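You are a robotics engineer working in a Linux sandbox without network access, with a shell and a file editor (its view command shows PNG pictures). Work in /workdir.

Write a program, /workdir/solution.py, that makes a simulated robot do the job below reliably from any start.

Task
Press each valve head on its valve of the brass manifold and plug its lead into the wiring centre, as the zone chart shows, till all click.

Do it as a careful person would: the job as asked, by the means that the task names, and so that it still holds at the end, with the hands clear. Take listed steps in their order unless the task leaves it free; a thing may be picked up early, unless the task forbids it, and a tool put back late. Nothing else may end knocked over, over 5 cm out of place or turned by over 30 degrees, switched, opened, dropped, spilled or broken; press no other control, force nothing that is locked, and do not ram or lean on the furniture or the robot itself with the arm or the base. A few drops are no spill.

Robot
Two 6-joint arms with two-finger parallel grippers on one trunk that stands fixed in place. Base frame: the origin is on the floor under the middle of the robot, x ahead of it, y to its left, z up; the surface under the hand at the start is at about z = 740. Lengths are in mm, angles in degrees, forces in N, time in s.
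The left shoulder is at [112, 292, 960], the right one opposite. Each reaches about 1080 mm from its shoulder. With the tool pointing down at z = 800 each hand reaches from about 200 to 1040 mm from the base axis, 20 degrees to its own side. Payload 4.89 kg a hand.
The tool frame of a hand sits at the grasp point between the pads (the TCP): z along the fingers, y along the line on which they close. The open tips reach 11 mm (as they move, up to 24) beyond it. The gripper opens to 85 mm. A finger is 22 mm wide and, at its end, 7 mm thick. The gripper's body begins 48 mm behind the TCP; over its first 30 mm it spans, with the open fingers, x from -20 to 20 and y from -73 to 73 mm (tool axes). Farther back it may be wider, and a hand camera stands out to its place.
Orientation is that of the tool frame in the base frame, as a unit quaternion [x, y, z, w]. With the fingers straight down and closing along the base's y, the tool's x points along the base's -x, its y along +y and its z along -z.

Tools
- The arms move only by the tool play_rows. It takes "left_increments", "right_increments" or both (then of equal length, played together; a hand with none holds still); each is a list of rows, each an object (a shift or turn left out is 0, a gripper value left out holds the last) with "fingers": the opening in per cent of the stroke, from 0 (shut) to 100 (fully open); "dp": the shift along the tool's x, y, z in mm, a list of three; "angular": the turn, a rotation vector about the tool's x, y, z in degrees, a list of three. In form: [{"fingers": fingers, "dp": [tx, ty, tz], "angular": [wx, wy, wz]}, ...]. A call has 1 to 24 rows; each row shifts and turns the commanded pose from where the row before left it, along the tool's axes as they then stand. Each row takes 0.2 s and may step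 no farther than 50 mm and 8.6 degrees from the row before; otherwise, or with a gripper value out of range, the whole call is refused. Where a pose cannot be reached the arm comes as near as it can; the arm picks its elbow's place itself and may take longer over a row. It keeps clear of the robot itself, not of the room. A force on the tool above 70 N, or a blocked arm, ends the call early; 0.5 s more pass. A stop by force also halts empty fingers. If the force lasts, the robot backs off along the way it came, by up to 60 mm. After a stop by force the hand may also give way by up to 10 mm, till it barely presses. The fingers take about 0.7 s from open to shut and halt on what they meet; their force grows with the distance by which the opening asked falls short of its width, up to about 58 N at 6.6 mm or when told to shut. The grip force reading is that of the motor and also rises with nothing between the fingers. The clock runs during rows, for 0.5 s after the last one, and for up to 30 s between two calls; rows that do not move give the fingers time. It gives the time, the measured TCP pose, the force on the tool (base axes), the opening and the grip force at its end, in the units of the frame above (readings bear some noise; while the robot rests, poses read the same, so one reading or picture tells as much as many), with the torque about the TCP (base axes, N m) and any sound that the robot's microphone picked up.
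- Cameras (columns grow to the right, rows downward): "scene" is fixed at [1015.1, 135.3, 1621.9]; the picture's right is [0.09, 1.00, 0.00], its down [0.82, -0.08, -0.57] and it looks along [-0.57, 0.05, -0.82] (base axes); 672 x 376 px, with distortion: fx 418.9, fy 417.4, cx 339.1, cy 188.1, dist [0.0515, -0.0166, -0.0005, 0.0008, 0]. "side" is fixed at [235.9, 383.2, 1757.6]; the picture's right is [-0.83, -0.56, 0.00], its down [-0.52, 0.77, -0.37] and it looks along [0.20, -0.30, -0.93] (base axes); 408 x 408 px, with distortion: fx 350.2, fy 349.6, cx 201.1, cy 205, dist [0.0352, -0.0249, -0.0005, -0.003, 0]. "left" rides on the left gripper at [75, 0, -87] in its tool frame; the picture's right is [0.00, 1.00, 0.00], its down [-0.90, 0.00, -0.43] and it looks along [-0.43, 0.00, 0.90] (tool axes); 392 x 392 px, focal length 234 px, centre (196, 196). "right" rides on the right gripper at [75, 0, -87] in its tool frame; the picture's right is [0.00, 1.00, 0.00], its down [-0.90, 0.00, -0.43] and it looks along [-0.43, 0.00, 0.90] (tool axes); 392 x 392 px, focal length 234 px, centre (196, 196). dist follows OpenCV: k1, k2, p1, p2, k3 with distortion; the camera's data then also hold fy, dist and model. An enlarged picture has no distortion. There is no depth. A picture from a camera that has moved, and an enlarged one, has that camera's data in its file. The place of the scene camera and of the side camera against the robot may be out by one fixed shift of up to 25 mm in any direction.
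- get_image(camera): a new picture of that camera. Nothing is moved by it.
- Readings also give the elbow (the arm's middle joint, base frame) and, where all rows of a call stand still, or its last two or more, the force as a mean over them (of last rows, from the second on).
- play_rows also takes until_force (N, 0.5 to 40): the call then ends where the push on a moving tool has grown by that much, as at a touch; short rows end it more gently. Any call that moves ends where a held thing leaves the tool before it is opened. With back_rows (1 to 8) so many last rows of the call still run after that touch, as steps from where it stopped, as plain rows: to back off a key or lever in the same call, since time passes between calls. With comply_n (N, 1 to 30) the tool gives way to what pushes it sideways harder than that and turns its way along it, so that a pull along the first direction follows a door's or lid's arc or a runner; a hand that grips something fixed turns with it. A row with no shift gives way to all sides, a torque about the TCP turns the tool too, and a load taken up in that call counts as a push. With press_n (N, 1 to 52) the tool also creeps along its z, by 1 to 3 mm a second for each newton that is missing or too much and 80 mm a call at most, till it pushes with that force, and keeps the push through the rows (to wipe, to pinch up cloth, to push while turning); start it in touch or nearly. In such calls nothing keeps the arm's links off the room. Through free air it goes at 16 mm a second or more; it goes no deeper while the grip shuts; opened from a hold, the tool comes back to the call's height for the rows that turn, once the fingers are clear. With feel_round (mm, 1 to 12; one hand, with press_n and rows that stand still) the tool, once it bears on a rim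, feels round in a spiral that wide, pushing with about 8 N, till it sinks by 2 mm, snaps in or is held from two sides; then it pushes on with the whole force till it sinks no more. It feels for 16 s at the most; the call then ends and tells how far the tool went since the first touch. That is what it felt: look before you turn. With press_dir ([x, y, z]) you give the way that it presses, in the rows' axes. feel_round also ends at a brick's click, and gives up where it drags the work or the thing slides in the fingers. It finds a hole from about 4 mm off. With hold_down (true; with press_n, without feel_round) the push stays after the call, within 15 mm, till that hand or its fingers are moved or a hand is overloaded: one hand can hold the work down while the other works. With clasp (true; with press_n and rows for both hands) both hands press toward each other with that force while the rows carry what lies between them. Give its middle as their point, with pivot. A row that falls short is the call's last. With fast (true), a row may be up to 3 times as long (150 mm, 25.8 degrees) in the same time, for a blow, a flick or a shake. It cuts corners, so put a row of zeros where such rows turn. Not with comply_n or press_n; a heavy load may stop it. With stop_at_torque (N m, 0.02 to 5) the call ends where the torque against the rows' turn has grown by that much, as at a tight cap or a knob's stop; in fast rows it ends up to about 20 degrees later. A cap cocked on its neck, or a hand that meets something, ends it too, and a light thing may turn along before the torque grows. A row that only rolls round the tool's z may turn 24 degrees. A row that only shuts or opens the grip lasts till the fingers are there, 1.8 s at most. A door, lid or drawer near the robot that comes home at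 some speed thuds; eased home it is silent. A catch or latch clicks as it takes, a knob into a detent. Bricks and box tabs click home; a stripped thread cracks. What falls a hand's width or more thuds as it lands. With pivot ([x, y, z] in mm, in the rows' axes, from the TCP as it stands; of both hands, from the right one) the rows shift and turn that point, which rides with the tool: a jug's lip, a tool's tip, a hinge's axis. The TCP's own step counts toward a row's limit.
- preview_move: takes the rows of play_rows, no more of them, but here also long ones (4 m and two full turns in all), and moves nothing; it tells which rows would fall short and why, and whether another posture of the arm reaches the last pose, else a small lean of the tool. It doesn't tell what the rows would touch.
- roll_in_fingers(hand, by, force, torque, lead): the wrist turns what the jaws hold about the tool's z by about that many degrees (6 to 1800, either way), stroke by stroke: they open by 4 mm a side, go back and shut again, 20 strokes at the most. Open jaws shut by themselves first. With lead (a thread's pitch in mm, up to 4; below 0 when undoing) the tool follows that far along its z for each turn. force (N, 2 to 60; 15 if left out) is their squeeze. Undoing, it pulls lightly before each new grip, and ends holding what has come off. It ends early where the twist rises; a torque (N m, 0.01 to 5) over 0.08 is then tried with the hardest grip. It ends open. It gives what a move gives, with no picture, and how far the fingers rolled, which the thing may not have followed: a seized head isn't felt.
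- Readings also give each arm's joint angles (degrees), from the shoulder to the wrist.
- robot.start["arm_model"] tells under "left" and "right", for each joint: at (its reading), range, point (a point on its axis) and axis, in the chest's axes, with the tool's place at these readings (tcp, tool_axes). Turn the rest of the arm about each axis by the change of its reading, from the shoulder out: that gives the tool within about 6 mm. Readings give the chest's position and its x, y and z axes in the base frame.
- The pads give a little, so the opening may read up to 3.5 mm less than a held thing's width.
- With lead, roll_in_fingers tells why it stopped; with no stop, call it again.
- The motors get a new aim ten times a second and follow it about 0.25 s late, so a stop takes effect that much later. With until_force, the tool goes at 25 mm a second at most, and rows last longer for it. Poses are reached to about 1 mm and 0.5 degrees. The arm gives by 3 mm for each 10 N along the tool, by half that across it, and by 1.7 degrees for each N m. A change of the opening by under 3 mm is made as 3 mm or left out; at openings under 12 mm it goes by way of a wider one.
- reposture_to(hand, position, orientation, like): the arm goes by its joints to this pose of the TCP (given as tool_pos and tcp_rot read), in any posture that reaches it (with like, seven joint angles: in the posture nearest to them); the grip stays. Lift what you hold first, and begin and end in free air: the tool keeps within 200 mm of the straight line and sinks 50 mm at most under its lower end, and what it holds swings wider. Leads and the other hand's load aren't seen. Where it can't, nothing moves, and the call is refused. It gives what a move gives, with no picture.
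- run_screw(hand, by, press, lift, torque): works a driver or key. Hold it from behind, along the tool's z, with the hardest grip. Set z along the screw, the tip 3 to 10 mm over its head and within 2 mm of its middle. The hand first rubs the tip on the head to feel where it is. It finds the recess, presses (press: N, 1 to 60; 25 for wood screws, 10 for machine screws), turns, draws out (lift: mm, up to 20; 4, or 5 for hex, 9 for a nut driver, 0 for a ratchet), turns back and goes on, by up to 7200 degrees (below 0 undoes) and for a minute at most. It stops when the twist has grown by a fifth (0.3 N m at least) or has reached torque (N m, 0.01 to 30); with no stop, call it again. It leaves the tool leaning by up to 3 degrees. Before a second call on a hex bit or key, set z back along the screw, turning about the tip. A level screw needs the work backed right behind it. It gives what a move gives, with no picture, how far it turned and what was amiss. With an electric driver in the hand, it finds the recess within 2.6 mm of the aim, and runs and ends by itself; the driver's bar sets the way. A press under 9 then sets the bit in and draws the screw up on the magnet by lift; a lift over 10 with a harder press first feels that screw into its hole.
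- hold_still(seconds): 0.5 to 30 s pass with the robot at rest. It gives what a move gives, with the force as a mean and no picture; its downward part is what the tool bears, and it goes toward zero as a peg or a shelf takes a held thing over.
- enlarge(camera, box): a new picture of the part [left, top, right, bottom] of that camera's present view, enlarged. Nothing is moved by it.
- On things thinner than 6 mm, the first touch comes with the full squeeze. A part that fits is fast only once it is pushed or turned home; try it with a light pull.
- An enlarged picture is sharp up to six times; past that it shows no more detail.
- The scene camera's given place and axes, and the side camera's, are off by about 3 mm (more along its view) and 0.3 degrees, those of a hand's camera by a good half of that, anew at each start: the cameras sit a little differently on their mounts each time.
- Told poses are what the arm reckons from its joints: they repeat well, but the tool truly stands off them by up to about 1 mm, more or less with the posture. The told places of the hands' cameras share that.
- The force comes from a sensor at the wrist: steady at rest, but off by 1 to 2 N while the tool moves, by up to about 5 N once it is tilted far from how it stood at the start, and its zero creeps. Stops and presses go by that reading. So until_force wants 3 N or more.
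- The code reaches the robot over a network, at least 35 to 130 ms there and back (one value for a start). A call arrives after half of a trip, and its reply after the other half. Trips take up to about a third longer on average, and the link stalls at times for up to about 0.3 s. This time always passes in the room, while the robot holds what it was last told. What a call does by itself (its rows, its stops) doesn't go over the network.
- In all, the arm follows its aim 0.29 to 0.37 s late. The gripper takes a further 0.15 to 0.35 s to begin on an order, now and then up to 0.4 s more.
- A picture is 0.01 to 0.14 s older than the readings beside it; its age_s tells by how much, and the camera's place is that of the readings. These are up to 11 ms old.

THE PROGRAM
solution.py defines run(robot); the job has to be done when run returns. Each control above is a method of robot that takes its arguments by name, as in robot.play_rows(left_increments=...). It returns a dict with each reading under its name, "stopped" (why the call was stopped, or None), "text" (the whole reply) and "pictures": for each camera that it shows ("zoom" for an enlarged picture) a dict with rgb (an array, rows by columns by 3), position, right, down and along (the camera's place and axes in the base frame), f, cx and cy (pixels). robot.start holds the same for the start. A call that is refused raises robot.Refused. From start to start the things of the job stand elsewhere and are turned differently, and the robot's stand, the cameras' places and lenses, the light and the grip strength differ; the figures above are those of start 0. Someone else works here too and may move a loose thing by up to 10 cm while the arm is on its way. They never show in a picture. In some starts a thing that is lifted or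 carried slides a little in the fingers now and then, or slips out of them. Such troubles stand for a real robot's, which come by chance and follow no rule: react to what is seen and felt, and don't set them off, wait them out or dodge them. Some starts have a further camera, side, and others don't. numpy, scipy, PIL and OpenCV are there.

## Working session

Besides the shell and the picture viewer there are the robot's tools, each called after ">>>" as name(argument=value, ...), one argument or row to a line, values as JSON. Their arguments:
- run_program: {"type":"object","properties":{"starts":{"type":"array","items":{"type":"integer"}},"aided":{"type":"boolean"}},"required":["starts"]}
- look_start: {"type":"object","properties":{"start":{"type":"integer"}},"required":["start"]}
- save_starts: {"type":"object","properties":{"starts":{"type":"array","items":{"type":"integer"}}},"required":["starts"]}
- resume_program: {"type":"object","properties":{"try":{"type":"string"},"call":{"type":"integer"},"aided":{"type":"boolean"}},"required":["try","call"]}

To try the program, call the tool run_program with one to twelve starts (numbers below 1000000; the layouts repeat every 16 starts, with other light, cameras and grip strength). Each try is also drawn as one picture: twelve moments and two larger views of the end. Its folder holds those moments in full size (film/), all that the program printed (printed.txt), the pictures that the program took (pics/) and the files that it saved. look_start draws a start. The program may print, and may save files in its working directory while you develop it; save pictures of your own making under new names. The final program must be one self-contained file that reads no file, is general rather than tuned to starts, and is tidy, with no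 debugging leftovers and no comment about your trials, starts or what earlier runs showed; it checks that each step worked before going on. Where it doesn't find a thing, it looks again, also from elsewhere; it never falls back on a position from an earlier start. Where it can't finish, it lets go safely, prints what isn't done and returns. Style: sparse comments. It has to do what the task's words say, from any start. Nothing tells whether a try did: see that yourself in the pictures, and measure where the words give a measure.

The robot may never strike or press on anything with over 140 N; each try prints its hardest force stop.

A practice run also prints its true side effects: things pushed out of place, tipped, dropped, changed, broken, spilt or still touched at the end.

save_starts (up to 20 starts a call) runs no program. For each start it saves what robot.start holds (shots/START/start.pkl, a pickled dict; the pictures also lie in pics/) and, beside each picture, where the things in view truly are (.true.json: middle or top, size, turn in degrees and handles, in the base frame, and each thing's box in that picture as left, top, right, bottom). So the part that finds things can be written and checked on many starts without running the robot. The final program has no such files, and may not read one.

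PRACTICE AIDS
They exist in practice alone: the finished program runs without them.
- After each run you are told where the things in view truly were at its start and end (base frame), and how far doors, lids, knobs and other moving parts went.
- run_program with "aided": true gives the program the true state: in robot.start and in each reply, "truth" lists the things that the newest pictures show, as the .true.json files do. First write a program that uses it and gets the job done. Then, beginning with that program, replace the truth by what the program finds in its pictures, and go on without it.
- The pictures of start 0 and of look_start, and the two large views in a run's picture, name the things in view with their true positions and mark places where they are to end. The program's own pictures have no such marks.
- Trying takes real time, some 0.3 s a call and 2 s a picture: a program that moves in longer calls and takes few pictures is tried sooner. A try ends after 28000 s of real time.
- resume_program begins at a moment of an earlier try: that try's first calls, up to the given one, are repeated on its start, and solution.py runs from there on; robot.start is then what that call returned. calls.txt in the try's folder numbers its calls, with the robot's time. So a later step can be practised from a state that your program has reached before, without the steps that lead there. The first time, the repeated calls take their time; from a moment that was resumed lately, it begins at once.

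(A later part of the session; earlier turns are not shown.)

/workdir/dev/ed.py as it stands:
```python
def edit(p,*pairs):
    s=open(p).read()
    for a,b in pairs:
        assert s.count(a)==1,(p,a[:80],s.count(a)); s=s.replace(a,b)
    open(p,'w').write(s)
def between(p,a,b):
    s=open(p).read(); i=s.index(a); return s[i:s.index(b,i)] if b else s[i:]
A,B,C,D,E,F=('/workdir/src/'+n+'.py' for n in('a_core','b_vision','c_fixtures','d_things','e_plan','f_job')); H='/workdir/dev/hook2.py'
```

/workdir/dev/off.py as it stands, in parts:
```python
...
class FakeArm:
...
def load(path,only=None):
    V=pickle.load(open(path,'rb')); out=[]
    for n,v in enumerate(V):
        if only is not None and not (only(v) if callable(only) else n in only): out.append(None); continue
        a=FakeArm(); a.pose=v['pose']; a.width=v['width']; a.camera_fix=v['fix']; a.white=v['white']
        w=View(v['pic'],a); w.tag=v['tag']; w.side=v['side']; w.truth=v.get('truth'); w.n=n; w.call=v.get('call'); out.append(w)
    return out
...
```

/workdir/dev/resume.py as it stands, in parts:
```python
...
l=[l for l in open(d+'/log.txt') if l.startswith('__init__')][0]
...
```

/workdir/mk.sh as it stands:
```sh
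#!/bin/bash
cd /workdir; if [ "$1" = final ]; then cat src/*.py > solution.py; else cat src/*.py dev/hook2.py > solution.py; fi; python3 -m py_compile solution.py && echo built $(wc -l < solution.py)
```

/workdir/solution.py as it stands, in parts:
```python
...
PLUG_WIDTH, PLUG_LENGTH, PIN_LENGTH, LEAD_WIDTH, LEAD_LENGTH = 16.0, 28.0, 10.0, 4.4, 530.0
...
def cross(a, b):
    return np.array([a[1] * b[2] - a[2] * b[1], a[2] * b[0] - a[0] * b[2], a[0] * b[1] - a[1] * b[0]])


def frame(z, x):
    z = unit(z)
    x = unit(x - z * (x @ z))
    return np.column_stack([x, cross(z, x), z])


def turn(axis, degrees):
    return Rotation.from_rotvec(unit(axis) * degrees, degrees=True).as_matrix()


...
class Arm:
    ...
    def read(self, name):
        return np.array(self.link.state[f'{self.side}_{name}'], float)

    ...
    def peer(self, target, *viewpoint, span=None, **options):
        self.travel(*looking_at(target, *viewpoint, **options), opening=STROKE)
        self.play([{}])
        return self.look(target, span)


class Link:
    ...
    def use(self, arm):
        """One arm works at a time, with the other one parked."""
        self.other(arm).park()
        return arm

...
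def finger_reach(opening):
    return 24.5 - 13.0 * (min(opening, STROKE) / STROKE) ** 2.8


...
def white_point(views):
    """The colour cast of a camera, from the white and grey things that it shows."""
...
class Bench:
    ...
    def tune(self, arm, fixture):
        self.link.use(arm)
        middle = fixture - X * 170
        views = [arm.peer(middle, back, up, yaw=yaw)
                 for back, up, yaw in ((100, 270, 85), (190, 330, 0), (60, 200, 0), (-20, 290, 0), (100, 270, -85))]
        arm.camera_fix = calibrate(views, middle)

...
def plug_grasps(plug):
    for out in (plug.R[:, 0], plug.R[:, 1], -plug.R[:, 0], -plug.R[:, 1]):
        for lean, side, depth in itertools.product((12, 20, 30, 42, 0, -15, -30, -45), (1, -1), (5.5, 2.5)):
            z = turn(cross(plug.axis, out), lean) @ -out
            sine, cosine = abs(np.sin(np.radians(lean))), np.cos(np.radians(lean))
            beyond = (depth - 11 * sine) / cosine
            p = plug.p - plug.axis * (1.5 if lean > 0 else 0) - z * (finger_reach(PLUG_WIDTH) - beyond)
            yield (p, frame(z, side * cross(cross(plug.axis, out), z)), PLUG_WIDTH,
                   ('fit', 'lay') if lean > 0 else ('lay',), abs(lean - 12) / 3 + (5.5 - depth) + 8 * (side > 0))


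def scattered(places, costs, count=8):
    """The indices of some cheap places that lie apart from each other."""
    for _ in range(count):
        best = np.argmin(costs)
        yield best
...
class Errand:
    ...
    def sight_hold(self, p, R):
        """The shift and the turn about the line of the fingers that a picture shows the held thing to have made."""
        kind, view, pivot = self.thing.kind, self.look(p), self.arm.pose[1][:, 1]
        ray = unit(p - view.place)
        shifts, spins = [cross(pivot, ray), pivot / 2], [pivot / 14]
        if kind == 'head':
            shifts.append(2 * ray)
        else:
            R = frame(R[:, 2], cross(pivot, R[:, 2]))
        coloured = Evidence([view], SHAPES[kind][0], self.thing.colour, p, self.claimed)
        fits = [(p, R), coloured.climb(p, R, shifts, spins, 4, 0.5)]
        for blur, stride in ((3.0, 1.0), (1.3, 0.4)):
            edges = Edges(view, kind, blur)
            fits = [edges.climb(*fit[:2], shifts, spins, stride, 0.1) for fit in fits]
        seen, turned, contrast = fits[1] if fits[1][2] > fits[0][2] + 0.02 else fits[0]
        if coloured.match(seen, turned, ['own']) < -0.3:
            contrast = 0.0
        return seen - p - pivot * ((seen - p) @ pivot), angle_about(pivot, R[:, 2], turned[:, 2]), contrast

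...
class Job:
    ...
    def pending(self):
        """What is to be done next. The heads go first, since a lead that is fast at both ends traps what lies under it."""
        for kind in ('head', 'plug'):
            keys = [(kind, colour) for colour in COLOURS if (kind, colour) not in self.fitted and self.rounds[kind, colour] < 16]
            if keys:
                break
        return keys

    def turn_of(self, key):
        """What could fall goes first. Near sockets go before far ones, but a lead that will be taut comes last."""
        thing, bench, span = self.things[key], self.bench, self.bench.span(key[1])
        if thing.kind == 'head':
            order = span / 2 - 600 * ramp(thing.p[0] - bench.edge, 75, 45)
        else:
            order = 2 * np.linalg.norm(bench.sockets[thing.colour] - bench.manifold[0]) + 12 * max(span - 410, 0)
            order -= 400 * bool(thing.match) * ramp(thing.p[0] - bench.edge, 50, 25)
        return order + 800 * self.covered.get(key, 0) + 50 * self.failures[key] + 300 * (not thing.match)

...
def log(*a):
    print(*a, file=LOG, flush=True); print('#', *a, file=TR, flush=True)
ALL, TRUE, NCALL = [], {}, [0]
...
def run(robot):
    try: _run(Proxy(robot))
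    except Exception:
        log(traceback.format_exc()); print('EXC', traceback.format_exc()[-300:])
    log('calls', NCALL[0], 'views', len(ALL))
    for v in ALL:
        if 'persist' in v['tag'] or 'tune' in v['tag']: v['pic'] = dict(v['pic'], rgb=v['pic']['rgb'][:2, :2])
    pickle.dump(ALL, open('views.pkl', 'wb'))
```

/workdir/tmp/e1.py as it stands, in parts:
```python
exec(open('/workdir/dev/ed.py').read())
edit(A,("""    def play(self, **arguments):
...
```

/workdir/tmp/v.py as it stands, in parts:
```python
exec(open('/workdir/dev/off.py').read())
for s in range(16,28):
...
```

```bash
cd /workdir && sed -n '27,200p' runs/021_start51/log.txt | grep -v "^survey" | cut -c1-190; ls runs/*/views.pkl | wc -l; ls -la runs/021*/views.pkl
```

```text
======== @261 v58 head red
find @271 v61 red head [612.  -60.3 761.3] tilt 90 ax -80 ex 10 m 0.87  
run @272 v61 [602.2 -62.1 766.3] left lay cost 344 open 70 tilt 0->0 goal [516.6  14.7 761.3]
sight_hold @282 v63 d [-1.   0.2  2.4] ang 0.0 c 0.65 w 52.0 | nominal  | seen  
   stop @284 row 12 (left hand): touch [0.3 0.6 0.7]
find @296 v66 red head [523.2   9.8 761.3] tilt 90 ax -92 ex -2 m 0.85  
run @297 v66 [522.7  -2.9 771.6] left stand cost 218 open 61 tilt 20->70 goal [476.6 224.7 766. ]
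SETBACK @305 v67 the fingers did not close cleanly on the red head
======== @318 v71 head red
find @331 v77 red head [534.9   9.1 761.3] tilt 90 ax -102 ex -12 m 0.87  
run @332 v77 [532.   -5.1 770.8] left stand cost 253 open 61 tilt 30->60 goal [476.6 224.7 766. ]
sight_hold @342 v79 d [-0.1 -0.4  1.9] ang 0.2 c 0.70 w 43.2 | nominal  | seen  
   stop @344 row 11 (left hand): touch [0.  0.4 3.4]
find @360 v85 red head [478.9 227.5 770.6] tilt 9 ax 83 ex -11 m 0.92  
run @361 v85 [479.2 230.3 789.4] left fit cost 105 open 61 tilt 9->0 goal [675.8 181.2 856. ]
way @366 v86 z 920 for 150 
sight_hold @371 v87 d [-0.   0.2 -1.4] ang 1.1 c 0.71 w 42.8 | nominal  | seen  
   heard @388 snap [-10.3   0.9  34.9]
press @388 v87 True off [-0.7 -0.9  1.7] F [-10.3   0.9  34.9] 
======== @406 v91 head green
find @419 v97 green head [559.9 199.5 766. ] tilt 180 ax 0 ex 45 m 0.68  
run @420 v97 [554.4 194.  773.8] left lay cost 235 open 52 tilt 45->45 goal [536.6 344.7 761.3]
SETBACK @426 v98 the green head is no longer where it was
======== @439 v102 head green
find @452 v108 green head [568.3 204.  773.3] tilt 85 ax 28 ex -148 m 0.25  
run @453 v108 [575.4 207.8 785. ] left lay cost 339 open 61 tilt 5->0 goal [536.6 344.7 761.3]
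   stop @458 row 1 (left hand): the held thing left the tool [ 1.3 -2.4  1.6]
   stop @460 row 2 (left hand): touch [-0.9  1.6 -1.5]
   stop @463 row 8 (left hand): touch [ 0.  -0.1  1.6]
SETBACK @466 v109 the green head is held back
======== @480 v113 head green
find @493 v119 green head [574.2 216.9 766. ] tilt 180 ax 0 ex -170 m 0.64  
run @494 v119 [592.9 236.9 821. ] left tow cost 378 open 18 tilt 0->0 goal [457.8  93.7 785. ]
   stop @497 row 3 (left hand): touch [0.1 0.  0.7]
grip @499 v119 w 2.4 z 826.0 
   stop @500 row 14 (left hand): touch [-1.4 -1.9  3.5]
======== @516 v123 head green
find @529 v129 green head [467.  105.8 766.2] tilt 86 ax 117 ex -143 m 0.81  
run @530 v129 [458.5 117.1 776.3] left stand cost 110 open 61 tilt 30->60 goal [466.6  94.7 766. ]
sight_hold @540 v131 d [-1.3  3.7  8.1] ang 24.8 c 0.71 w 42.8 | nominal  | seen  
   stop @542 row 8 (left hand): touch [-0.6  0.7  1.2]
find @557 v137 green head [471.4  77.9 769. ] tilt 8 ax 73 ex -63 m 0.89  
run @558 v137 [472.1  80.3 787.8] left fit cost 11 open 61 tilt 8->0 goal [675.8 243.2 856. ]
way @564 v138 z 1100 for 330 
sight_hold @569 v139 d [ 1.   1.3 -1. ] ang -0.4 c 0.63 w 42.4 | nominal  | seen  
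   heard @583 snap [-9.3 -1.7 23.1]
press @583 v139 True off [-1.2 -0.8  0.9] F [-9.3 -1.7 23.1] 
======== @600 v143 plug red
find @610 v146 red plug [581.8  -0.4 748. ] tilt 90 ax -45 ex 0 m 0.89  
run @611 v146 [566.2  15.4 771. ] left fit cost 20 open 34 tilt 42->42 goal [ 636.7 -125.7  784.4]
sight_hold @621 v148 d [0.3 0.  1.2] ang -0.2 c 0.62 w 16.0 | nominal  | seen  
   heard @633 snap [-10.7   3.    1.7]
press @636 v148 True off [0.3 0.3 0.2] F [-24.2   6.4   2.4] 
======== @653 v152 plug yellow
find @663 v155 yellow plug [588.8  79.2 748. ] tilt 90 ax -105 ex 0 m 0.89  
run @664 v155 [553.9 134.6 784.3] left tow cost 184 open 18 tilt 0->0 goal [426.4 -10.8 785. ]
   stop @667 row 5 (left hand): touch [-0.6 -0.5  2.3]
grip @669 v155 w 0.0 z 784.5 
======== @686 v159 plug yellow
find @696 v162 yellow plug [589.  79. 748.] tilt 90 ax -104 ex 0 m 0.90  
run @697 v162 [602.5 118.5 833.5] left tow cost 288 open 18 tilt 0->0 goal [397.1 -26.5 785. ]
grip @701 v162 w 3.2 z 829.0 
   stop @702 row 3 (left hand): touch [4.6 0.2 2.8]
======== @719 v166 plug yellow
find @729 v169 yellow plug [589.   78.9 748. ] tilt 90 ax -104 ex 0 m 0.89  
run @730 v169 [599.9 117.  835.6] left tow cost 305 open 18 tilt 0->0 goal [403.2 -23.  785. ]
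grip @734 v169 w 3.2 z 831.5 
   stop @735 row 3 (left hand): touch [4.5 0.2 2.5]
======== @752 v173 plug yellow
find @763 v176 yellow plug [589.   78.9 748. ] tilt 90 ax -104 ex 0 m 0.89  
run @764 v176 [599.  112.6 837.1] left tow cost 357 open 18 tilt 0->0 goal [420.7 -13.3 785. ]
grip @768 v176 w 3.2 z 832.5 
   stop @769 row 2 (left hand): touch [3.2 0.8 2.8]
======== @785 v180 plug yellow
find @795 v183 yellow plug [589.1  78.7 748. ] tilt 90 ax -104 ex 0 m 0.89  
run @796 v183 [598.9 111.5 836.6] left tow cost 387 open 18 tilt 0->0 goal [423.5 -11.3 785. ]
grip @800 v183 w 3.2 z 832.3 
   stop @801 row 2 (left hand): touch [3.3 0.7 1. ]
======== @817 v187 plug yellow
find @827 v190 yellow plug [589.2  79.  748. ] tilt 90 ax -104 ex 0 m 0.89  
run @828 v190 [598.3 110.9 836.5] left tow cost 432 open 18 tilt 0->0 goal [425.5 -10.7 785. ]
grip @832 v190 w 3.2 z 832.1 
   stop @833 row 3 (left hand): touch [3.4 0.9 1.6]
======== @849 v194 plug yellow
find @859 v197 yellow plug [588.9  78.9 748. ] tilt 90 ax -104 ex 0 m 0.90  
run @860 v197 [570.5 126.  832.1] left tow cost 382 open 18 tilt 0->0 goal [431.   -7.7 785. ]
grip @864 v197 w 0.0 z 827.8 
======== @881 v201 plug yellow
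find @891 v204 yellow plug [589.1  79.2 748. ] tilt 90 ax -104 ex 0 m 0.89  
run @892 v204 [571.9 126.7 829. ] left tow cost 431 open 18 tilt 0->0 goal [439.3  -3.4 785. ]
grip @896 v204 w 0.0 z 824.9 
======== @913 v208 plug yellow
find @923 v211 yellow plug [589.   78.8 748. ] tilt 90 ax -104 ex 0 m 0.90  
run @924 v211 [588.1 136.3 796.5] left tow cost 484 open 18 tilt 0->0 goal [466.4  11.9 785. ]
grip @928 v211 w 0.0 z 793.4 
   stop @929 row 9 (left hand): touch [ 3.4 -0.5  1. ]
======== @946 v215 plug yellow
find @956 v218 yellow plug [595.5  73.  748. ] tilt 90 ax -102 ex 0 m 0.89  
run @957 v218 [578.1 141.2 831.4] left tow cost 494 open 18 tilt 0->0 goal [424.1   2.6 785. ]
grip @961 v218 w 0.0 z 827.2 
   stop @962 row 6 (left hand): touch [ 4.4 -1.4  0.7]
======== @978 v222 plug yellow
find @988 v225 yellow plug [595.5  73.  748. ] tilt 90 ax -102 ex 0 m 0.89  
run @989 v225 [584.6 121.9 812.9] left tow cost 527 open 18 tilt 0->0 goal [459.8  17.3 785. ]
grip @993 v225 w 2.4 z 809.2 
   stop @994 row 5 (left hand): touch [ 5.7 -2.7 -0.3]
======== @1012 v229 plug yellow
find @1022 v232 yellow plug [595.5  73.1 748. ] tilt 90 ax -102 ex 0 m 0.92  
run @1023 v232 [590.9 114.  800.8] left tow cost 568 open 18 tilt 0->0 goal [468.   20.6 785. ]
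grip @1027 v232 w 0.0 z 797.3 
   stop @1028 row 9 (left hand): touch [-0.3 -0.6  0.4]
   stop @1031 row 3 (left hand): touch [-1.2 -0.2  0.7]
======== @1046 v236 plug yellow
find @1056 v239 yellow plug [597.   73.4 748. ] tilt 90 ax -105 ex 0 m 0.88  
find @1066 v242 yellow plug [597.7  72.7 748. ] tilt 90 ax -105 ex 0 m 0.87  
SETBACK @1066 v242 there is no room to grasp the yellow plug
======== @1079 v246 plug yellow
find @1091 v252 yellow plug [596.1  73.  750.9] tilt 85 ax -106 ex 18 m 0.86  
run @1092 v252 [561.9 206.7 766.5] left tow cost 688 open 18 tilt 0->0 goal [ 402.  -117.7  785. ]
   stop @1095 row 5 (left hand): touch [-0.9 -0.3  1.2]
grip @1097 v252 w 2.4 z 764.5 
   stop @1098 row 8 (left hand): touch [2.1 3.1 0.6]
   stop @1101 row 3 (left hand): touch [ 0.   1.  -1.3]
   stop @1102 row 2 (left hand): touch [ 1.2  1.7 -1.8]
======== @1117 v256 plug yellow
find @1130 v262 yellow plug [601.9  22.5 748. ] tilt 90 ax -93 ex 0 m 0.86  
run @1131 v262 [571.3  70.6 836.2] left tow cost 730 open 18 tilt 0->0 goal [ 359.6 -186.8  785. ]
grip @1135 v262 w 0.0 z 831.9 
======== @1152 v266 plug yellow
find @1165 v272 yellow plug [602.1  22.6 748. ] tilt 90 ax -93 ex 0 m 0.86  
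run @1166 v272 [571.8  71.5 834. ] left tow cost 736 open 18 tilt 0->0 goal [ 374.2 -174.   785. ]
grip @1170 v272 w 0.0 z 829.4 
======== @1187 v276 plug blue
find @1197 v279 blue plug [573.9 102.2 751.6] tilt 90 ax -34 ex 61 m 0.89  
run @1198 v279 [562.1 112.6 775.5] left fit cost 120 open 34 tilt 31->30 goal [ 636.7 -275.7  784.4]
   stop @1205 row 8 (left hand): touch [ 0.4  1.2 -0.2]
   stop @1208 row 5 (left hand): touch [-1.2 -0.8  1.4]
SETBACK @1211 v280 the blue plug is held back
======== @1227 v284 plug blue
find @1241 v290 blue plug [574.7 119.3 752.1] tilt 99 ax -10 ex 35 m 0.81  
run @1242 v290 [568.9 124.  777.3] left fit cost 61 open 34 tilt 14->20 goal [ 636.7 -275.7  784.4]
sight_hold @1252 v292 d [-0.2  0.  -0.3] ang 1.5 c 0.59 w 16.0 | nominal  | seen  
   heard @1267 snap [-22.9   8.7   4.6]
press @1267 v292 True off [0.5 0.4 1. ] F [-22.9   8.7   4.6] 
======== @1286 v296 plug green
find @1297 v299 green plug [534.8  81.9 748. ] tilt 90 ax -169 ex 0 m 0.85  
run @1298 v299 [512.7  77.6 770.5] left lay cost 113 open 34 tilt 45->45 goal [506.6  64.7 748. ]
sight_hold @1309 v301 d [ 0.2 -0.6 -0.1] ang 6.7 c 0.73 w 16.0 | nominal  | seen  
   stop @1311 row 12 (left hand): touch [-1.6 -0.3  1.2]
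33ls: cannot access 'runs/021*/views.pkl': No such file or directory
```

View /workdir/runs/021_start51/film.png

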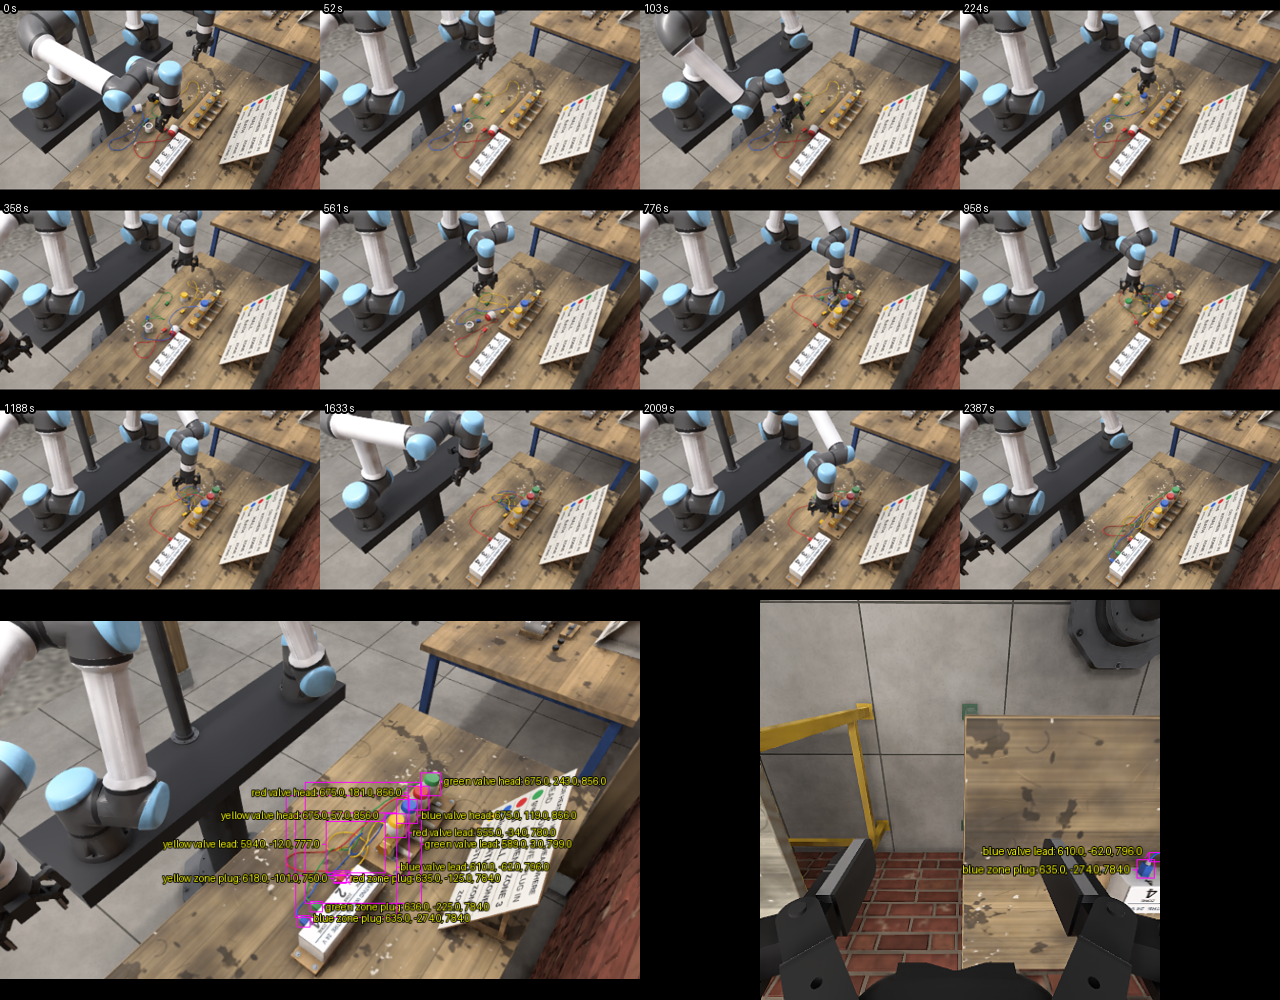

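```bash
cd /workdir && grep -v "^survey" runs/021_start48/log.txt | cut -c1-190 | sed -n '/head green/,$p' | grep -v "^sight_hold\|^way\|heard.*snap" | head -90
```

```text
======== @395 v82 head green
find @405 v85 green head [388.4 198.4 761.3] tilt 90 ax -86 ex 4 m 0.81  
run @406 v85 [389.6 182.4 769.7] left stand cost 208 open 61 tilt 40->50 goal [476.4 375.3 766. ]
SETBACK @414 v86 the fingers did not close cleanly on the green head
======== @427 v90 head green
find @440 v96 green head [383.  212.2 761.3] tilt 90 ax -97 ex -7 m 0.79  
run @441 v96 [383.5 216.  771.6] left lay cost 216 open 61 tilt 20->20 goal [476.4 375.3 761.3]
   stop @453 row 12 (left hand): touch [ 1.1 -1.6  0.2]
find @469 v104 green head [478.4 375.1 761.3] tilt 90 ax -90 ex -0 m 0.86  
run @470 v104 [478.3 362.4 771.6] left stand cost 133 open 61 tilt 20->70 goal [476.4 375.3 766. ]
   stop @482 row 12 (left hand): touch [ 1.6 -0.5  1.3]
find @498 v112 green head [473.5 371.8 766. ] tilt 0 ax 0 ex -24 m 0.84  
run @499 v112 [473.5 371.8 785. ] left fit cost 2 open 61 tilt 0->0 goal [624.5 343.3 856. ]
   stop @512 row 5 (left hand): touch [ 1.  -1.8  0.4]
SETBACK @515 v114 the green head has slid too far in the fingers
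======== @528 v118 head green
find @541 v124 green head [477.5 377.7 768.6] tilt 4 ax 168 ex -29 m 0.91  
run @542 v124 [476.3 377.9 787.6] left fit cost 38 open 61 tilt 4->0 goal [624.5 343.3 856. ]
press @567 v126 True off [0.7 0.2 1.3] F [-1.9  1.3 22.9] 
======== @584 v130 plug red
find @594 v133 red plug [534.1   4.9 748. ] tilt 90 ax -13 ex 0 m 0.87  
run @595 v133 [519.1   8.3 772.1] left fit cost 13 open 34 tilt 30->30 goal [585.2 -24.6 784.4]
press @620 v135 True off [ 0.6 -0.7  0. ] F [-20.9  -0.7  -0.8] 
======== @639 v139 plug yellow
find @649 v142 yellow plug [517.2 166.1 748. ] tilt 90 ax -95 ex 0 m 0.85  
run @650 v142 [518.6 181.5 772.1] left fit cost 117 open 34 tilt 30->30 goal [585.2 -74.6 784.4]
   stop @657 row 11 (left hand): touch [ 2.5  3.3 -2.4]
   stop @660 row 8 (left hand): touch [ 1.5 -1.   1.4]
SETBACK @663 v143 the yellow plug is held back
======== @676 v147 plug yellow
find @689 v153 yellow plug [508.3 153.3 752.1] tilt 104 ax -111 ex -128 m 0.81  
run @690 v153 [520.1 190.2 766.5] left tow cost 131 open 18 tilt 0->0 goal [423.8  60.6 785. ]
   stop @692 row 6 (left hand): touch [ 1.8 -0.7  0.4]
SETBACK @695 v153 something is in the way of the yellow lead
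======== @708 v157 plug yellow
find @721 v163 yellow plug [515.9 143.7 752.1] tilt 98 ax -102 ex -62 m 0.89  
run @722 v163 [521.  155.1 777.9] left fit cost 83 open 25 tilt 23->30 goal [585.2 -74.6 784.4]
   stop @727 row 13 (left hand): touch [-0.3  0.9 -0.2]
SETBACK @730 v164 something is in the way of the yellow plug
======== @745 v168 plug yellow
find @758 v174 yellow plug [516.1 144.  751.1] tilt 100 ax -101 ex -64 m 0.85  
run @759 v174 [519.2 145.7 772.3] left lay cost 122 open 25 tilt 8->12 goal [476.4  65.3 748. ]
   stop @764 row 1 (left hand): the force on the tool passed its limit at 70 N (the [ 2.4 -1.6  0.4]
   stop @766 row 6 (left hand): the force on the tool passed its limit at 70 N (the [ 1.8 -1.2  0.5]
   heard @766 thud [ 1.8 -1.2  0.5]
SETBACK @769 v175 the yellow plug slipped
======== @782 v179 plug blue
find @792 v182 blue plug [426.5 -43.4 748. ] tilt 90 ax -80 ex 0 m 0.85  
run @793 v182 [423.7 -28.2 772.1] left fit cost 13 open 34 tilt 30->30 goal [ 585.3 -174.6  784.4]
press @818 v184 True off [ 0.3 -0.7 -0.2] F [-19.6   2.2  -0.3] 
======== @836 v188 plug yellow
find @848 v194 yellow plug [508.7  97.  751.1] tilt 96 ax -128 ex -158 m 0.84  
run @849 v194 [506.1  96.  772.8] right lay cost 130 open 34 tilt 7->0 goal [476.4  85.3 748. ]
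   stop @861 row 12 (right hand): touch [ 0.4 -0.7  2.4]
find @878 v202 yellow plug [483.2  84.  750.5] tilt 99 ax -30 ex 2 m 0.80  
run @879 v202 [445.9  90.9 766.5] left tow cost 163 open 18 tilt 0->0 goal [487.1 -98.6 785. ]
   stop @881 row 6 (left hand): touch [ 1.4 -1.5  2.2]
SETBACK @884 v202 something is in the way of the yellow lead
======== @897 v206 plug yellow
find @910 v212 yellow plug [491.2  83.1 750.4] tilt 98 ax -31 ex 4 m 0.82  
run @911 v212 [482.3  91.3 776.3] left fit cost 187 open 34 tilt 23->30 goal [585.2 -74.6 784.4]
press @936 v214 True off [ 0.6 -0.9  0.5] F [-20.8   2.    0.9] 
======== @954 v218 plug green
find @963 v221 green plug [375.1 314.9 748. ] tilt 90 ax -162 ex 0 m 0.79  
run @964 v221 [381.4 316.9 771.6] right fit cost 22 open 34 tilt 12->12 goal [ 585.3 -124.6  784.4]
press @990 v223 True off [-0.1 -0.2  0.4] F [-24.8  -3.2   9.1] 
inspect @1007 v227 fitted 8 
calls 1008 views 227
```

```bash
cd /workdir && awk '$1>=759 && $1<=769' runs/021_start48/trace.txt | cut -c1-330; sed -n '762,768p' runs/021_start48/calls.txt | cut -c1-300; grep -h "thud\|pop\|passed its limit\|left the tool" runs/021_*/log.txt runs/018_*/log.txt runs/016_*/log.txt | cut -c1-150; grep -c "thud" runs/021_*/log.txt
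```

```text
760 1348 move l 24  [527.6 146.6 832.2] F [ 1.3 -1.1  1.2] w 24.7  
761 1349 check_place l 1  [527.4 146.6 832.2] F [ 1.1 -0.9  1.2] w 24.7  
763 1353 move l 13 {'until_force': 6} [519.  145.7 773.4] F [ 0.5 -1.4  2.5] w 24.7  
764 1354 g l 1  [519.2 145.4 773.6] F [ 2.4 -1.6  0.4] w 16.3 stopped in row 1 (left hand): the force on the tool passed its limit at 70 N (the readings are from after the stop); the commanded pose is now the measured one 
766 1359 move l 10 {'until_force': 11} [518.8 146.4 869.4] F [ 1.8 -1.2  0.5] w 2.9 stopped in row 6 (left hand): the force on the tool passed its limit at 70 N (the readings are from after the stop); the commanded pose is now the measured one thud
767 1361 g l 1  [518.7 146.5 869.5] F [ 1.5 -1.3  0.7] w 31.9  
768 1364 move l 3 {'until_force': 7} [526.3 147.  928.8] F [ 1.  -1.2 -0.1] w 31.9  
769 1365 move l 1 {'until_force': 7} [526.5 147.2 935.3] F [ 1.6 -1.   0.6] w 31.9  
762 1349.2 s enlarge
763 1352.6 s play_rows
764 1354.5 s play_rows
765 1354.5 s preview_move
766 1359.3 s play_rows
767 1360.7 s play_rows
768 1363.8 s play_rows
   stop @764 row 1 (left hand): the force on the tool passed its limit at 70 N (the [ 2.4 -1.6  0.4]
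   stop @766 row 6 (left hand): the force on the tool passed its limit at 70 N (the [ 1.8 -1.2  0.5]
   heard @766 thud [ 1.8 -1.2  0.5]
   heard @534 thud [-0.5  0.1 -0.1]
   stop @458 row 1 (left hand): the held thing left the tool [ 1.3 -2.4  1.6]
   stop @168 row 2 (left hand): the held thing left the tool [-0.3  0.1 -0.5]
   heard @531 thud [-0.6  0.3  1.1]
   stop @368 row 3 (right hand): the held thing left the tool [-0.6 -1.1 -0.6]
   heard @659 thud [ 0.2  0.3 -1. ]
   stop @660 row 7 (left hand): the held thing left the tool [0.1 0.4 0.4]
   heard @660 thud [0.1 0.4 0.4]
   heard @765 pop [-0.1 -0.3 -0.3]
   heard @837 pop [-0.4  0.4  0.2]
   stop @664 row 4 (left hand): the held thing left the tool [-0.2 -2.2  0.3]
   heard @664 thud [-0.2 -2.2  0.3]
   heard @801 pop [ 0.  -0.7 -0.1]
   heard @870 pop [ 1.4  1.5 -2.3]
   stop @143 row 4 (right hand): the held thing left the tool [ 0.3  0.3 -0.2]
   heard @579 thud [0.1 0.6 0.3]
   heard @1326 thud [0.5 0.1 1.3]
   heard @747 pop [-0.7 -0.8 -0.7]
   heard @813 pop [-0.6 -0.2  0.5]
   heard @1043 thud [-0.9 -0.5  0.5]
   stop @118 row 4 (left hand): the held thing left the tool [-0.5  0.2  0.4]
runs/021_start48/log.txt:1
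runs/021_start49/log.txt:0
runs/021_start50/log.txt:1
runs/021_start51/log.txt:0
runs/021_start52/log.txt:0
runs/021_start53/log.txt:1
runs/021_start54/log.txt:0
runs/021_start55/log.txt:0
runs/021_start56/log.txt:0
runs/021_start57/log.txt:0
runs/021_start58/log.txt:1
runs/021_start63/log.txt:0
```

```bash
cd /workdir && for s in 50 53 58; do echo "--- $s"; grep -v "^survey" runs/021_start$s/log.txt | grep -B5 -A2 "thud" | cut -c1-170; done; echo; cat tmp/sb.py; python3 tmp/sb.py 021 48 51 | cut -c1-200
```

```text
--- 50
======== @506 v100 plug yellow
find @516 v103 yellow plug [584.2 120.4 748. ] tilt 90 ax -109 ex 0 m 0.86  
run @517 v103 [577.   99.1 770.5] left lay cost 136 open 25 tilt 45->45 goal [490.  -35.6 748. ]
sight_hold @528 v105 d [ 0.4  0.1 -0.1] ang 6.7 c 0.71 w 15.9 | nominal  | seen  
   stop @530 row 12 (left hand): touch [-0.2 -0.3  0.4]
   heard @534 thud [-0.5  0.1 -0.1]
find @542 v108 yellow plug [517.5 -86.  748. ] tilt 90 ax -96 ex 0 m 0.85  
run @543 v108 [519.2 -70.7 772.1] left fit cost 13 open 34 tilt 30->30 goal [ 635.8 -125.7  784.4]
--- 53
======== @502 v103 plug yellow
find @514 v109 yellow plug [521.6  54.5 748. ] tilt 90 ax -119 ex 0 m 0.86  
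run @515 v109 [521.6  54.5 766.9] left lay cost 94 open 34 tilt 0->0 goal [ 472.4 -115.8  748. ]
sight_hold @525 v111 d [-0.4  0.1 -0.3] ang 1.6 c 0.60 w 16.0 | nominal  | seen  
   stop @527 row 12 (left hand): touch [-0.3 -0.2  1.4]
   heard @531 thud [-0.6  0.3  1.1]
find @542 v117 yellow plug [ 432.6 -103.9  748. ] tilt 90 ax -121 ex 0 m 0.87  
run @543 v117 [440.7 -90.7 772.1] left fit cost 48 open 34 tilt 30->30 goal [ 585.7 -175.7  784.4]
--- 58
press @624 v135 True off [-0.5  0.7  0.6] F [-22.8   0.1   6.1] 
======== @641 v139 plug yellow
find @650 v142 yellow plug [356.5 123.  748. ] tilt 90 ax -94 ex 0 m 0.84  
run @651 v142 [356.9 128.8 768.6] left fit cost 120 open 34 tilt 12->12 goal [ 486.3 -175.1  784.4]
   stop @658 row 8 (left hand): touch [ 3.6  6.1 -3. ]
   heard @659 thud [ 0.2  0.3 -1. ]
SETBACK @661 v143 the yellow plug slipped
======== @674 v147 plug yellow

import sys,glob,re
for d in sorted(glob.glob('/workdir/runs/%s_*'%sys.argv[1])):
    if any(d.endswith('start'+s) for s in sys.argv[2:]): continue
    L=open(d+'/log.txt').read().split('\n')
    for i,l in enumerate(L):
        if l.startswith('SETBACK') or 'Traceback' in l or 'heard' in l and 'pop' in l or l.startswith('FORCED') or l.startswith('inspect') and not l.endswith('fitted 8'):
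            j=max([k for k in range(i) if L[k].startswith('find')] or [i])
            print(d.split('_')[-1], l[:90])
            if l.startswith('SETBACK'):
                for m in L[j:i][:5]: print('      ',re.sub(r'\s+',' ',m)[:135])
start49 inspect @638 v124 fitted 8 
start50 inspect @722 v137 fitted 8 
start52 SETBACK @171 v49 the yellow head slipped
       find @161 v48 yellow head [496.4 -20.8 761.3] tilt 90 ax -86 ex 4 m 0.87 
       run @162 v48 [496.6 -23.8 772.3] left lay cost 200 open 61 tilt 0->0 goal [429. 35. 761.3]
        stop @168 row 2 (left hand): the held thing left the tool [-0.3 0.1 -0.5]
start52 SETBACK @203 v57 something is in the way of the red head
       find @195 v56 red head [573.6 -92. 761.3] tilt 90 ax 2 ex 92 m 0.87 
       run @196 v56 [573.6 -92. 766.3] left lay cost 269 open 70 tilt 0->0 goal [419. 35. 761.3]
        stop @200 row 12 (left hand): touch [-0.9 0.3 2.2]
start52 SETBACK @408 v102 something is in the way of the red head
       find @400 v101 red head [574.2 -92.5 761.3] tilt 90 ax 2 ex 92 m 0.83 
       run @401 v101 [574.2 -92.5 766.3] right lay cost 295 open 70 tilt 0->0 goal [419. 15. 761.3]
        stop @405 row 13 (right hand): touch [-0.5 0.9 1.4]
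start52 SETBACK @499 v123 something is in the way of the red head
       find @490 v122 red head [574.2 -92. 761.3] tilt 90 ax 2 ex 92 m 0.88 
       run @491 v122 [574.3 -93.3 766.1] right lay cost 332 open 61 tilt 15->0 goal [449. -65. 761.3]
        stop @496 row 11 (right hand): touch [-1.3 0.5 1.3]
start52 SETBACK @579 v144 the red head is held back
       find @562 v143 red head [417. 19.4 761.3] tilt 90 ax 1 ex 91 m 0.84 
       run @563 v143 [434.7 19.8 771.6] left stand cost 119 open 61 tilt 20->70 goal [439. -35. 766.]
       way @570 v144 z 960 for 190 
        stop @572 row 11 (left hand): touch [ 7.2 2.7 -5.4]
        stop @576 row 8 (left hand): touch [-1. -0.1 0.8]
start52 inspect @927 v212 fitted 8 
start53 SETBACK @489 v99 something is in the way of the yellow plug
       find @481 v98 yellow plug [521. 55.4 748. ] tilt 90 ax -119 ex 0 m 0.88 
       run @482 v98 [523.8 60.6 768.6] right fit cost 61 open 25 tilt 12->12 goal [ 585.7 -175.7 784.4]
        stop @486 row 11 (right hand): touch [-4.2 1. 1.4]
start53 SETBACK @612 v130 the blue plug is held back
       find @598 v129 blue plug [507. 1.8 753.1] tilt 108 ax 121 ex 131 m 0.75 
       run @599 v129 [505.3 2.2 777.6] left fit cost 120 open 34 tilt 7->12 goal [ 586. -275.7 784.4]
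        stop @606 row 17 (left hand): touch [ 0.5 4.2 -4.2]
        stop @609 row 8 (left hand): touch [ 0.5 -0.3 1.6]
start53 SETBACK @956 v207 there is no room to grasp the green plug
       find @956 v207 green plug [551.7 26.9 748. ] tilt 90 ax -89 ex 0 m 0.85 
start53 inspect @1066 v233 fitted 8 
start54 inspect @718 v139 fitted 8 
start55 SETBACK @479 v94 the yellow plug is held back
       find @465 v93 yellow plug [528. 44.4 748. ] tilt 90 ax -93 ex 0 m 0.90 
       run @466 v93 [528.9 59.8 772.1] left fit cost 135 open 25 tilt 30->30 goal [ 585.3 -224.5 784.4]
        stop @473 row 4 (left hand): touch [ 2.9 8.7 -3.8]
        stop @476 row 8 (left hand): touch [-0.2 1.8 -0.4]
start55 inspect @692 v138 fitted 8 
start56 inspect @730 v141 fitted 8 
start57 SETBACK @581 v109 the yellow plug does not go home
       find @512 v105 yellow plug [ 539. -142.1 749.5] tilt 95 ax -50 ex 8 m 0.86 
       run @513 v105 [ 533.9 -131.1 771.6] right fit cost 137 open 25 tilt 26->30 goal [ 585.9 -125.4 784.4]
       sight_hold @523 v107 d [ 0.2 -0. 0.4] ang 10.4 c 0.53 w 16.0 | nominal | seen 
       press @532 v107 False off [-10.3 0.1 0.6] F [-24.1 -2.7 2.7] 
       sight_hold @535 v108 d [0.5 0. 1.7] ang -8.9 c 0.62 w 16.0 | nominal | seen 
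start57 inspect @759 v143 fitted 8 
start58 SETBACK @371 v79 the red head slipped
       find @360 v78 red head [389.7 140.3 766. ] tilt 0 ax 0 ex 27 m 0.89 
       run @361 v78 [389.7 140.3 785. ] right fit cost 10 open 61 tilt 0->0 goal [525.6 182.3 856. ]
       way @367 v79 z 1010 for 240 
        stop @368 row 3 (right hand): the held thing left the tool [-0.6 -1.1 -0.6]
start58 SETBACK @536 v113 the fingers did not close cleanly on the red plug
       find @527 v112 red plug [419.4 236.2 758.1] tilt 126 ax 136 ex 161 m 0.78 
       run @528 v112 [414.1 232.5 786. ] right fit cost 93 open 25 tilt 14->30 goal [ 486.2 -125.1 784.4]
       grip @533 v113 w 0.0 z 786.6 
start58 SETBACK @661 v143 the yellow plug slipped
       find @650 v142 yellow plug [356.5 123. 748. ] tilt 90 ax -94 ex 0 m 0.84 
       run @651 v142 [356.9 128.8 768.6] left fit cost 120 open 34 tilt 12->12 goal [ 486.3 -175.1 784.4]
        stop @658 row 8 (left hand): touch [ 3.6 6.1 -3. ]
        heard @659 thud [ 0.2 0.3 -1. ]
start58 inspect @907 v193 fitted 8 
start63 inspect @667 v127 fitted 8 
```

```bash
cd /workdir && cat dev/resume.py; head -3 runs/021_start51/log.txt | cut -c1-250; ls -la runs/018_start42/views.pkl runs/016_start3/views.pkl
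```

```text
# usage: resume.py RUN "gh rh bh yh rp ..." [extra python]  -> solution.py with the bench of that run and those things fitted
import sys,re,pickle,subprocess,numpy as np
d='/workdir/runs/'+sys.argv[1]
V=pickle.load(open(d+'/views.pkl','rb')); fix={v['side']:(v['fix'].tolist(),v['white'].tolist()) for v in V}
l=[l for l in open(d+'/log.txt') if l.startswith('__init__')][0]
n=[float(x) for x in re.findall(r'-?\d+\.?\d*(?:e-?\d+)?',l.split(' ',3)[3].replace('float64',''))]
cy=n[12] if l.count('float64')>3 else np.degrees(np.arctan2(0,1))
subprocess.run('/workdir/mk.sh')
open('/workdir/solution.py','a').write(f'''
def _bench(s, link):
    s.link = link; n = {n}
    s.manifold, s.box, s.chart, s.edge = (np.array(n[0:3]), turn(Z, n[10])), (np.array(n[3:6]), turn(Z, n[11])), (np.array(n[6:9]), turn(Z, {cy}) @ CHART_TILT), n[9]
    s.valves = dict(zip(COLOURS, s.manifold[0] + VALVES @ s.manifold[1].T)); s.sockets = dict(zip(COLOURS, (s.box[0] + SOCKETS @ s.box[1].T)[[2, 0, 3, 1]]))
    for arm in link.arms: arm.camera_fix, arm.white = map(np.array, {fix}[arm.side])
    s.lay_out(); log('__init__ @0 v0', n)
Bench.__init__ = _bench
_ji = Job.__init__
def _job(s, link):
    _ji(s, link)
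    for w in {sys.argv[2]!r}.split():
        key = dict(h='head', p='plug')[w[1]], [c for c in COLOURS if c[0] == w[0]][0]
        s.fitted.add(key); s.things[key] = Thing(*key, *s.bench.home(*key))
    {sys.argv[3] if len(sys.argv)>3 else 'pass'}
Job.__init__ = _job
''')
__init__ @88 v26 (array([675.8, 150.2, 740. ]), array([ 650.7, -200.7,  740. ]), array([933.7, 136.3, 879. ]), np.float64(336.6000000000007), np.float64(0.01), np.float64(0.01), np.float64(9.5)) (3.9s)
survey @101 v30 rh [605 -63 761] t90; bh [346 -61 761] t90; yh [391  65 761] t90; gh [ 493 -132  766] t180; gp [459  85 748] t90 m0.59; rp [561 -79 748] t90; bp [441 -89 748] t90; yp [568  88 748] t90 (4.5s)
======== @101 v30 head bluels: cannot access 'runs/018_start42/views.pkl': No such file or directory
ls: cannot access 'runs/016_start3/views.pkl': No such file or directory
```

```bash
cd /workdir && cat > tmp/e2.py <<'E'
exec(open('/workdir/dev/ed.py').read())
edit(H,("""    for v in ALL:
        if 'persist' in v['tag'] or 'tune' in v['tag']: v['pic'] = dict(v['pic'], rgb=v['pic']['rgb'][:2, :2])
""","""    log('FIX', {v['side']: (v['fix'].tolist(), v['white'].tolist()) for v in ALL})
    for v in ALL:
        v['pic'] = dict(v['pic'], rgb=None, jpg=cv2.imencode('.jpg', np.asarray(v['pic']['rgb']), [cv2.IMWRITE_JPEG_QUALITY, 96, cv2.IMWRITE_JPEG_SAMPLING_FACTOR, cv2.IMWRITE_JPEG_SAMPLING_FACTOR_444])[1])
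"""))
edit('/workdir/dev/off.py',("""        a=FakeArm(); a.pose""","""        if 'jpg' in v['pic']: v['pic']['rgb']=cv2.imdecode(v['pic']['jpg'],1)
        a=FakeArm(); a.pose"""))
edit('/workdir/dev/resume.py',("""V=pickle.load(open(d+'/views.pkl','rb')); fix={v['side']:(v['fix'].tolist(),v['white'].tolist()) for v in V}
""","""fix=([eval(l[4:]) for l in open(d+'/log.txt') if l.startswith('FIX')] or [None])[0]
"""),("""    for arm in link.arms: arm.camera_fix, arm.white = map(np.array, {fix}[arm.side])
""","""    for arm, fx in zip(link.arms, (s.manifold, s.box)):
        if {fix}: arm.camera_fix, arm.white = map(np.array, ({fix} or dict())[arm.side])
        else:
            arm.white = white_point([link.use(arm).peer(s.box[0] + Y * 100, 100, 400), arm.peer(s.chart[0], 430, 290, lean=45)]); s.tune(arm, fx[0])
"""))
edit(E,("""                   ('fit', 'lay') if lean > 0 else ('lay',), abs(lean - 12) / 3 + (5.5 - depth) + 8 * (side > 0))
""","""                   ('fit', 'lay') if lean > 0 else ('lay',), abs(lean - 12) / 3 + (5.5 - depth) + 8 * (side > 0))
        # Where there is no room beside it, a plug is taken by its ends, above the pin and the sleeve.
        for lean, side in itertools.product((25, -25, 40, -40, 0), (1, -1)):
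            z = turn(plug.axis, lean) @ -out
            yield (plug.p - z * (finger_reach(PLUG_LENGTH) + 5.2), frame(z, side * cross(plug.axis, z)), PLUG_LENGTH,
                   ('lay',), 20 if lean else 28)
"""))
edit(F,("""        else:
            R = frame(R[:, 2], cross(pivot, R[:, 2]))
""","""        elif self.plan.width == PLUG_WIDTH:
            R = frame(R[:, 2], cross(pivot, R[:, 2]))
"""),
("""self.rounds[kind, colour] < 16]""","""self.rounds[kind, colour] < 24]"""),
("""+ 50 * self.failures[key] + 300 * (not thing.match)""","""+ 25 * (self.failures[key] + self.rounds[key]) + 300 * (not thing.match)"""))
E
python3 tmp/e2.py && python3 dev/resume.py 021_start51 "gh rh bh yh rp" && python3 -m py_compile solution.py && sed -n '636,642p' runs/021_start51/calls.txt && awk '$1>=636 && $1<=642' runs/021_start51/trace.txt | cut -c1-120
```

```text
built 1987
636 1091.7 s play_rows
637 1092.6 s play_rows
638 1094.5 s play_rows
639 1097.5 s play_rows
640 1101.5 s play_rows
641 1104.5 s play_rows
642 1105.4 s play_rows
636 1092 move l 1  [ 614.6 -125.4  807.6] F [-24.2   6.4   2.4] w 16.0  
637 1093 move l 1  [ 614.6 -125.3  807.7] F [-6.9  2.6  0.6] w 16.0  
638 1094 g l 1  [ 614.6 -125.3  807.7] F [-0.7  0.4  1.2] w 31.6  
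639 1098 move l 3 {'until_force': 7} [ 576.3 -125.9  852.2] F [-0.9  1.2  0.7] w 31.6  
640 1102 move l 5 {'until_force': 7} [ 576.4 -125.9  935.4] F [-0.3  0.9 -0.1] w 31.6  
641 1104 move l 11  [ 494.8  305.7 1150.9] F [-0.1 -0.8 -0.3] w 84.8  
642 1105 scan l 1  [ 494.8  305.5 1150.9] F [ 0.  -0.9 -0.2] w 84.8  
```

>>> resume_program(
  try="021_start51",
  call=640,
  aided=true,
)

```text
start 51: the program ran to its end; ended at 1785 s after 420 calls; force stops 0; side effects: none; picture: runs/022_start51/film.png
truly, at the start (base frame, mm): green valve lead middle [451.0, 16.0, 760.0]; green valve head middle [494.0, -131.0, 766.0], turned 124.0 degrees; green zone plug middle [458.0, 84.0, 748.0], turned 180.0 degrees; red valve lead middle [569.0, -172.0, 747.0]; red valve head middle [604.0, -62.0, 761.0], turned -169.0 degrees; red zone plug middle [559.0, -79.0, 748.0], turned -8.0 degrees; blue valve lead middle [425.0, -213.0, 744.0]; blue valve head middle [346.0, -60.0, 761.0], turned -29.0 degrees; blue zone plug middle [440.0, -88.0, 748.0], turned -1.0 degrees; yellow valve lead middle [509.0, 227.0, 749.0]; yellow valve head middle [390.0, 66.0, 761.0], turned -166.0 degrees; yellow zone plug middle [566.0, 88.0, 748.0], turned 172.0 degrees
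truly, at the end (base frame, mm): green valve lead middle [574.0, 6.0, 792.0]; green valve head middle [675.0, 243.0, 856.0], turned -95.0 degrees; green zone plug middle [636.0, -225.0, 784.0], turned 90.0 degrees; red valve lead middle [536.0, -7.0, 773.0]; red valve head middle [675.0, 181.0, 856.0], turned -74.0 degrees; red zone plug middle [635.0, -125.0, 784.0], turned -90.0 degrees; blue valve lead middle [538.0, -84.0, 769.0]; blue valve head middle [675.0, 119.0, 856.0], turned -62.0 degrees; blue zone plug middle [636.0, -275.0, 784.0], turned -90.0 degrees; yellow valve lead middle [545.0, -13.0, 771.0]; yellow valve head middle [675.0, 57.0, 856.0], turned -86.0 degrees; yellow zone plug middle [636.0, -175.0, 784.0], turned -91.0 degrees
Trying again: something is in the way of the blue plug
Trying again: something is in the way of the blue plug
All heads and plugs have clicked home.
```

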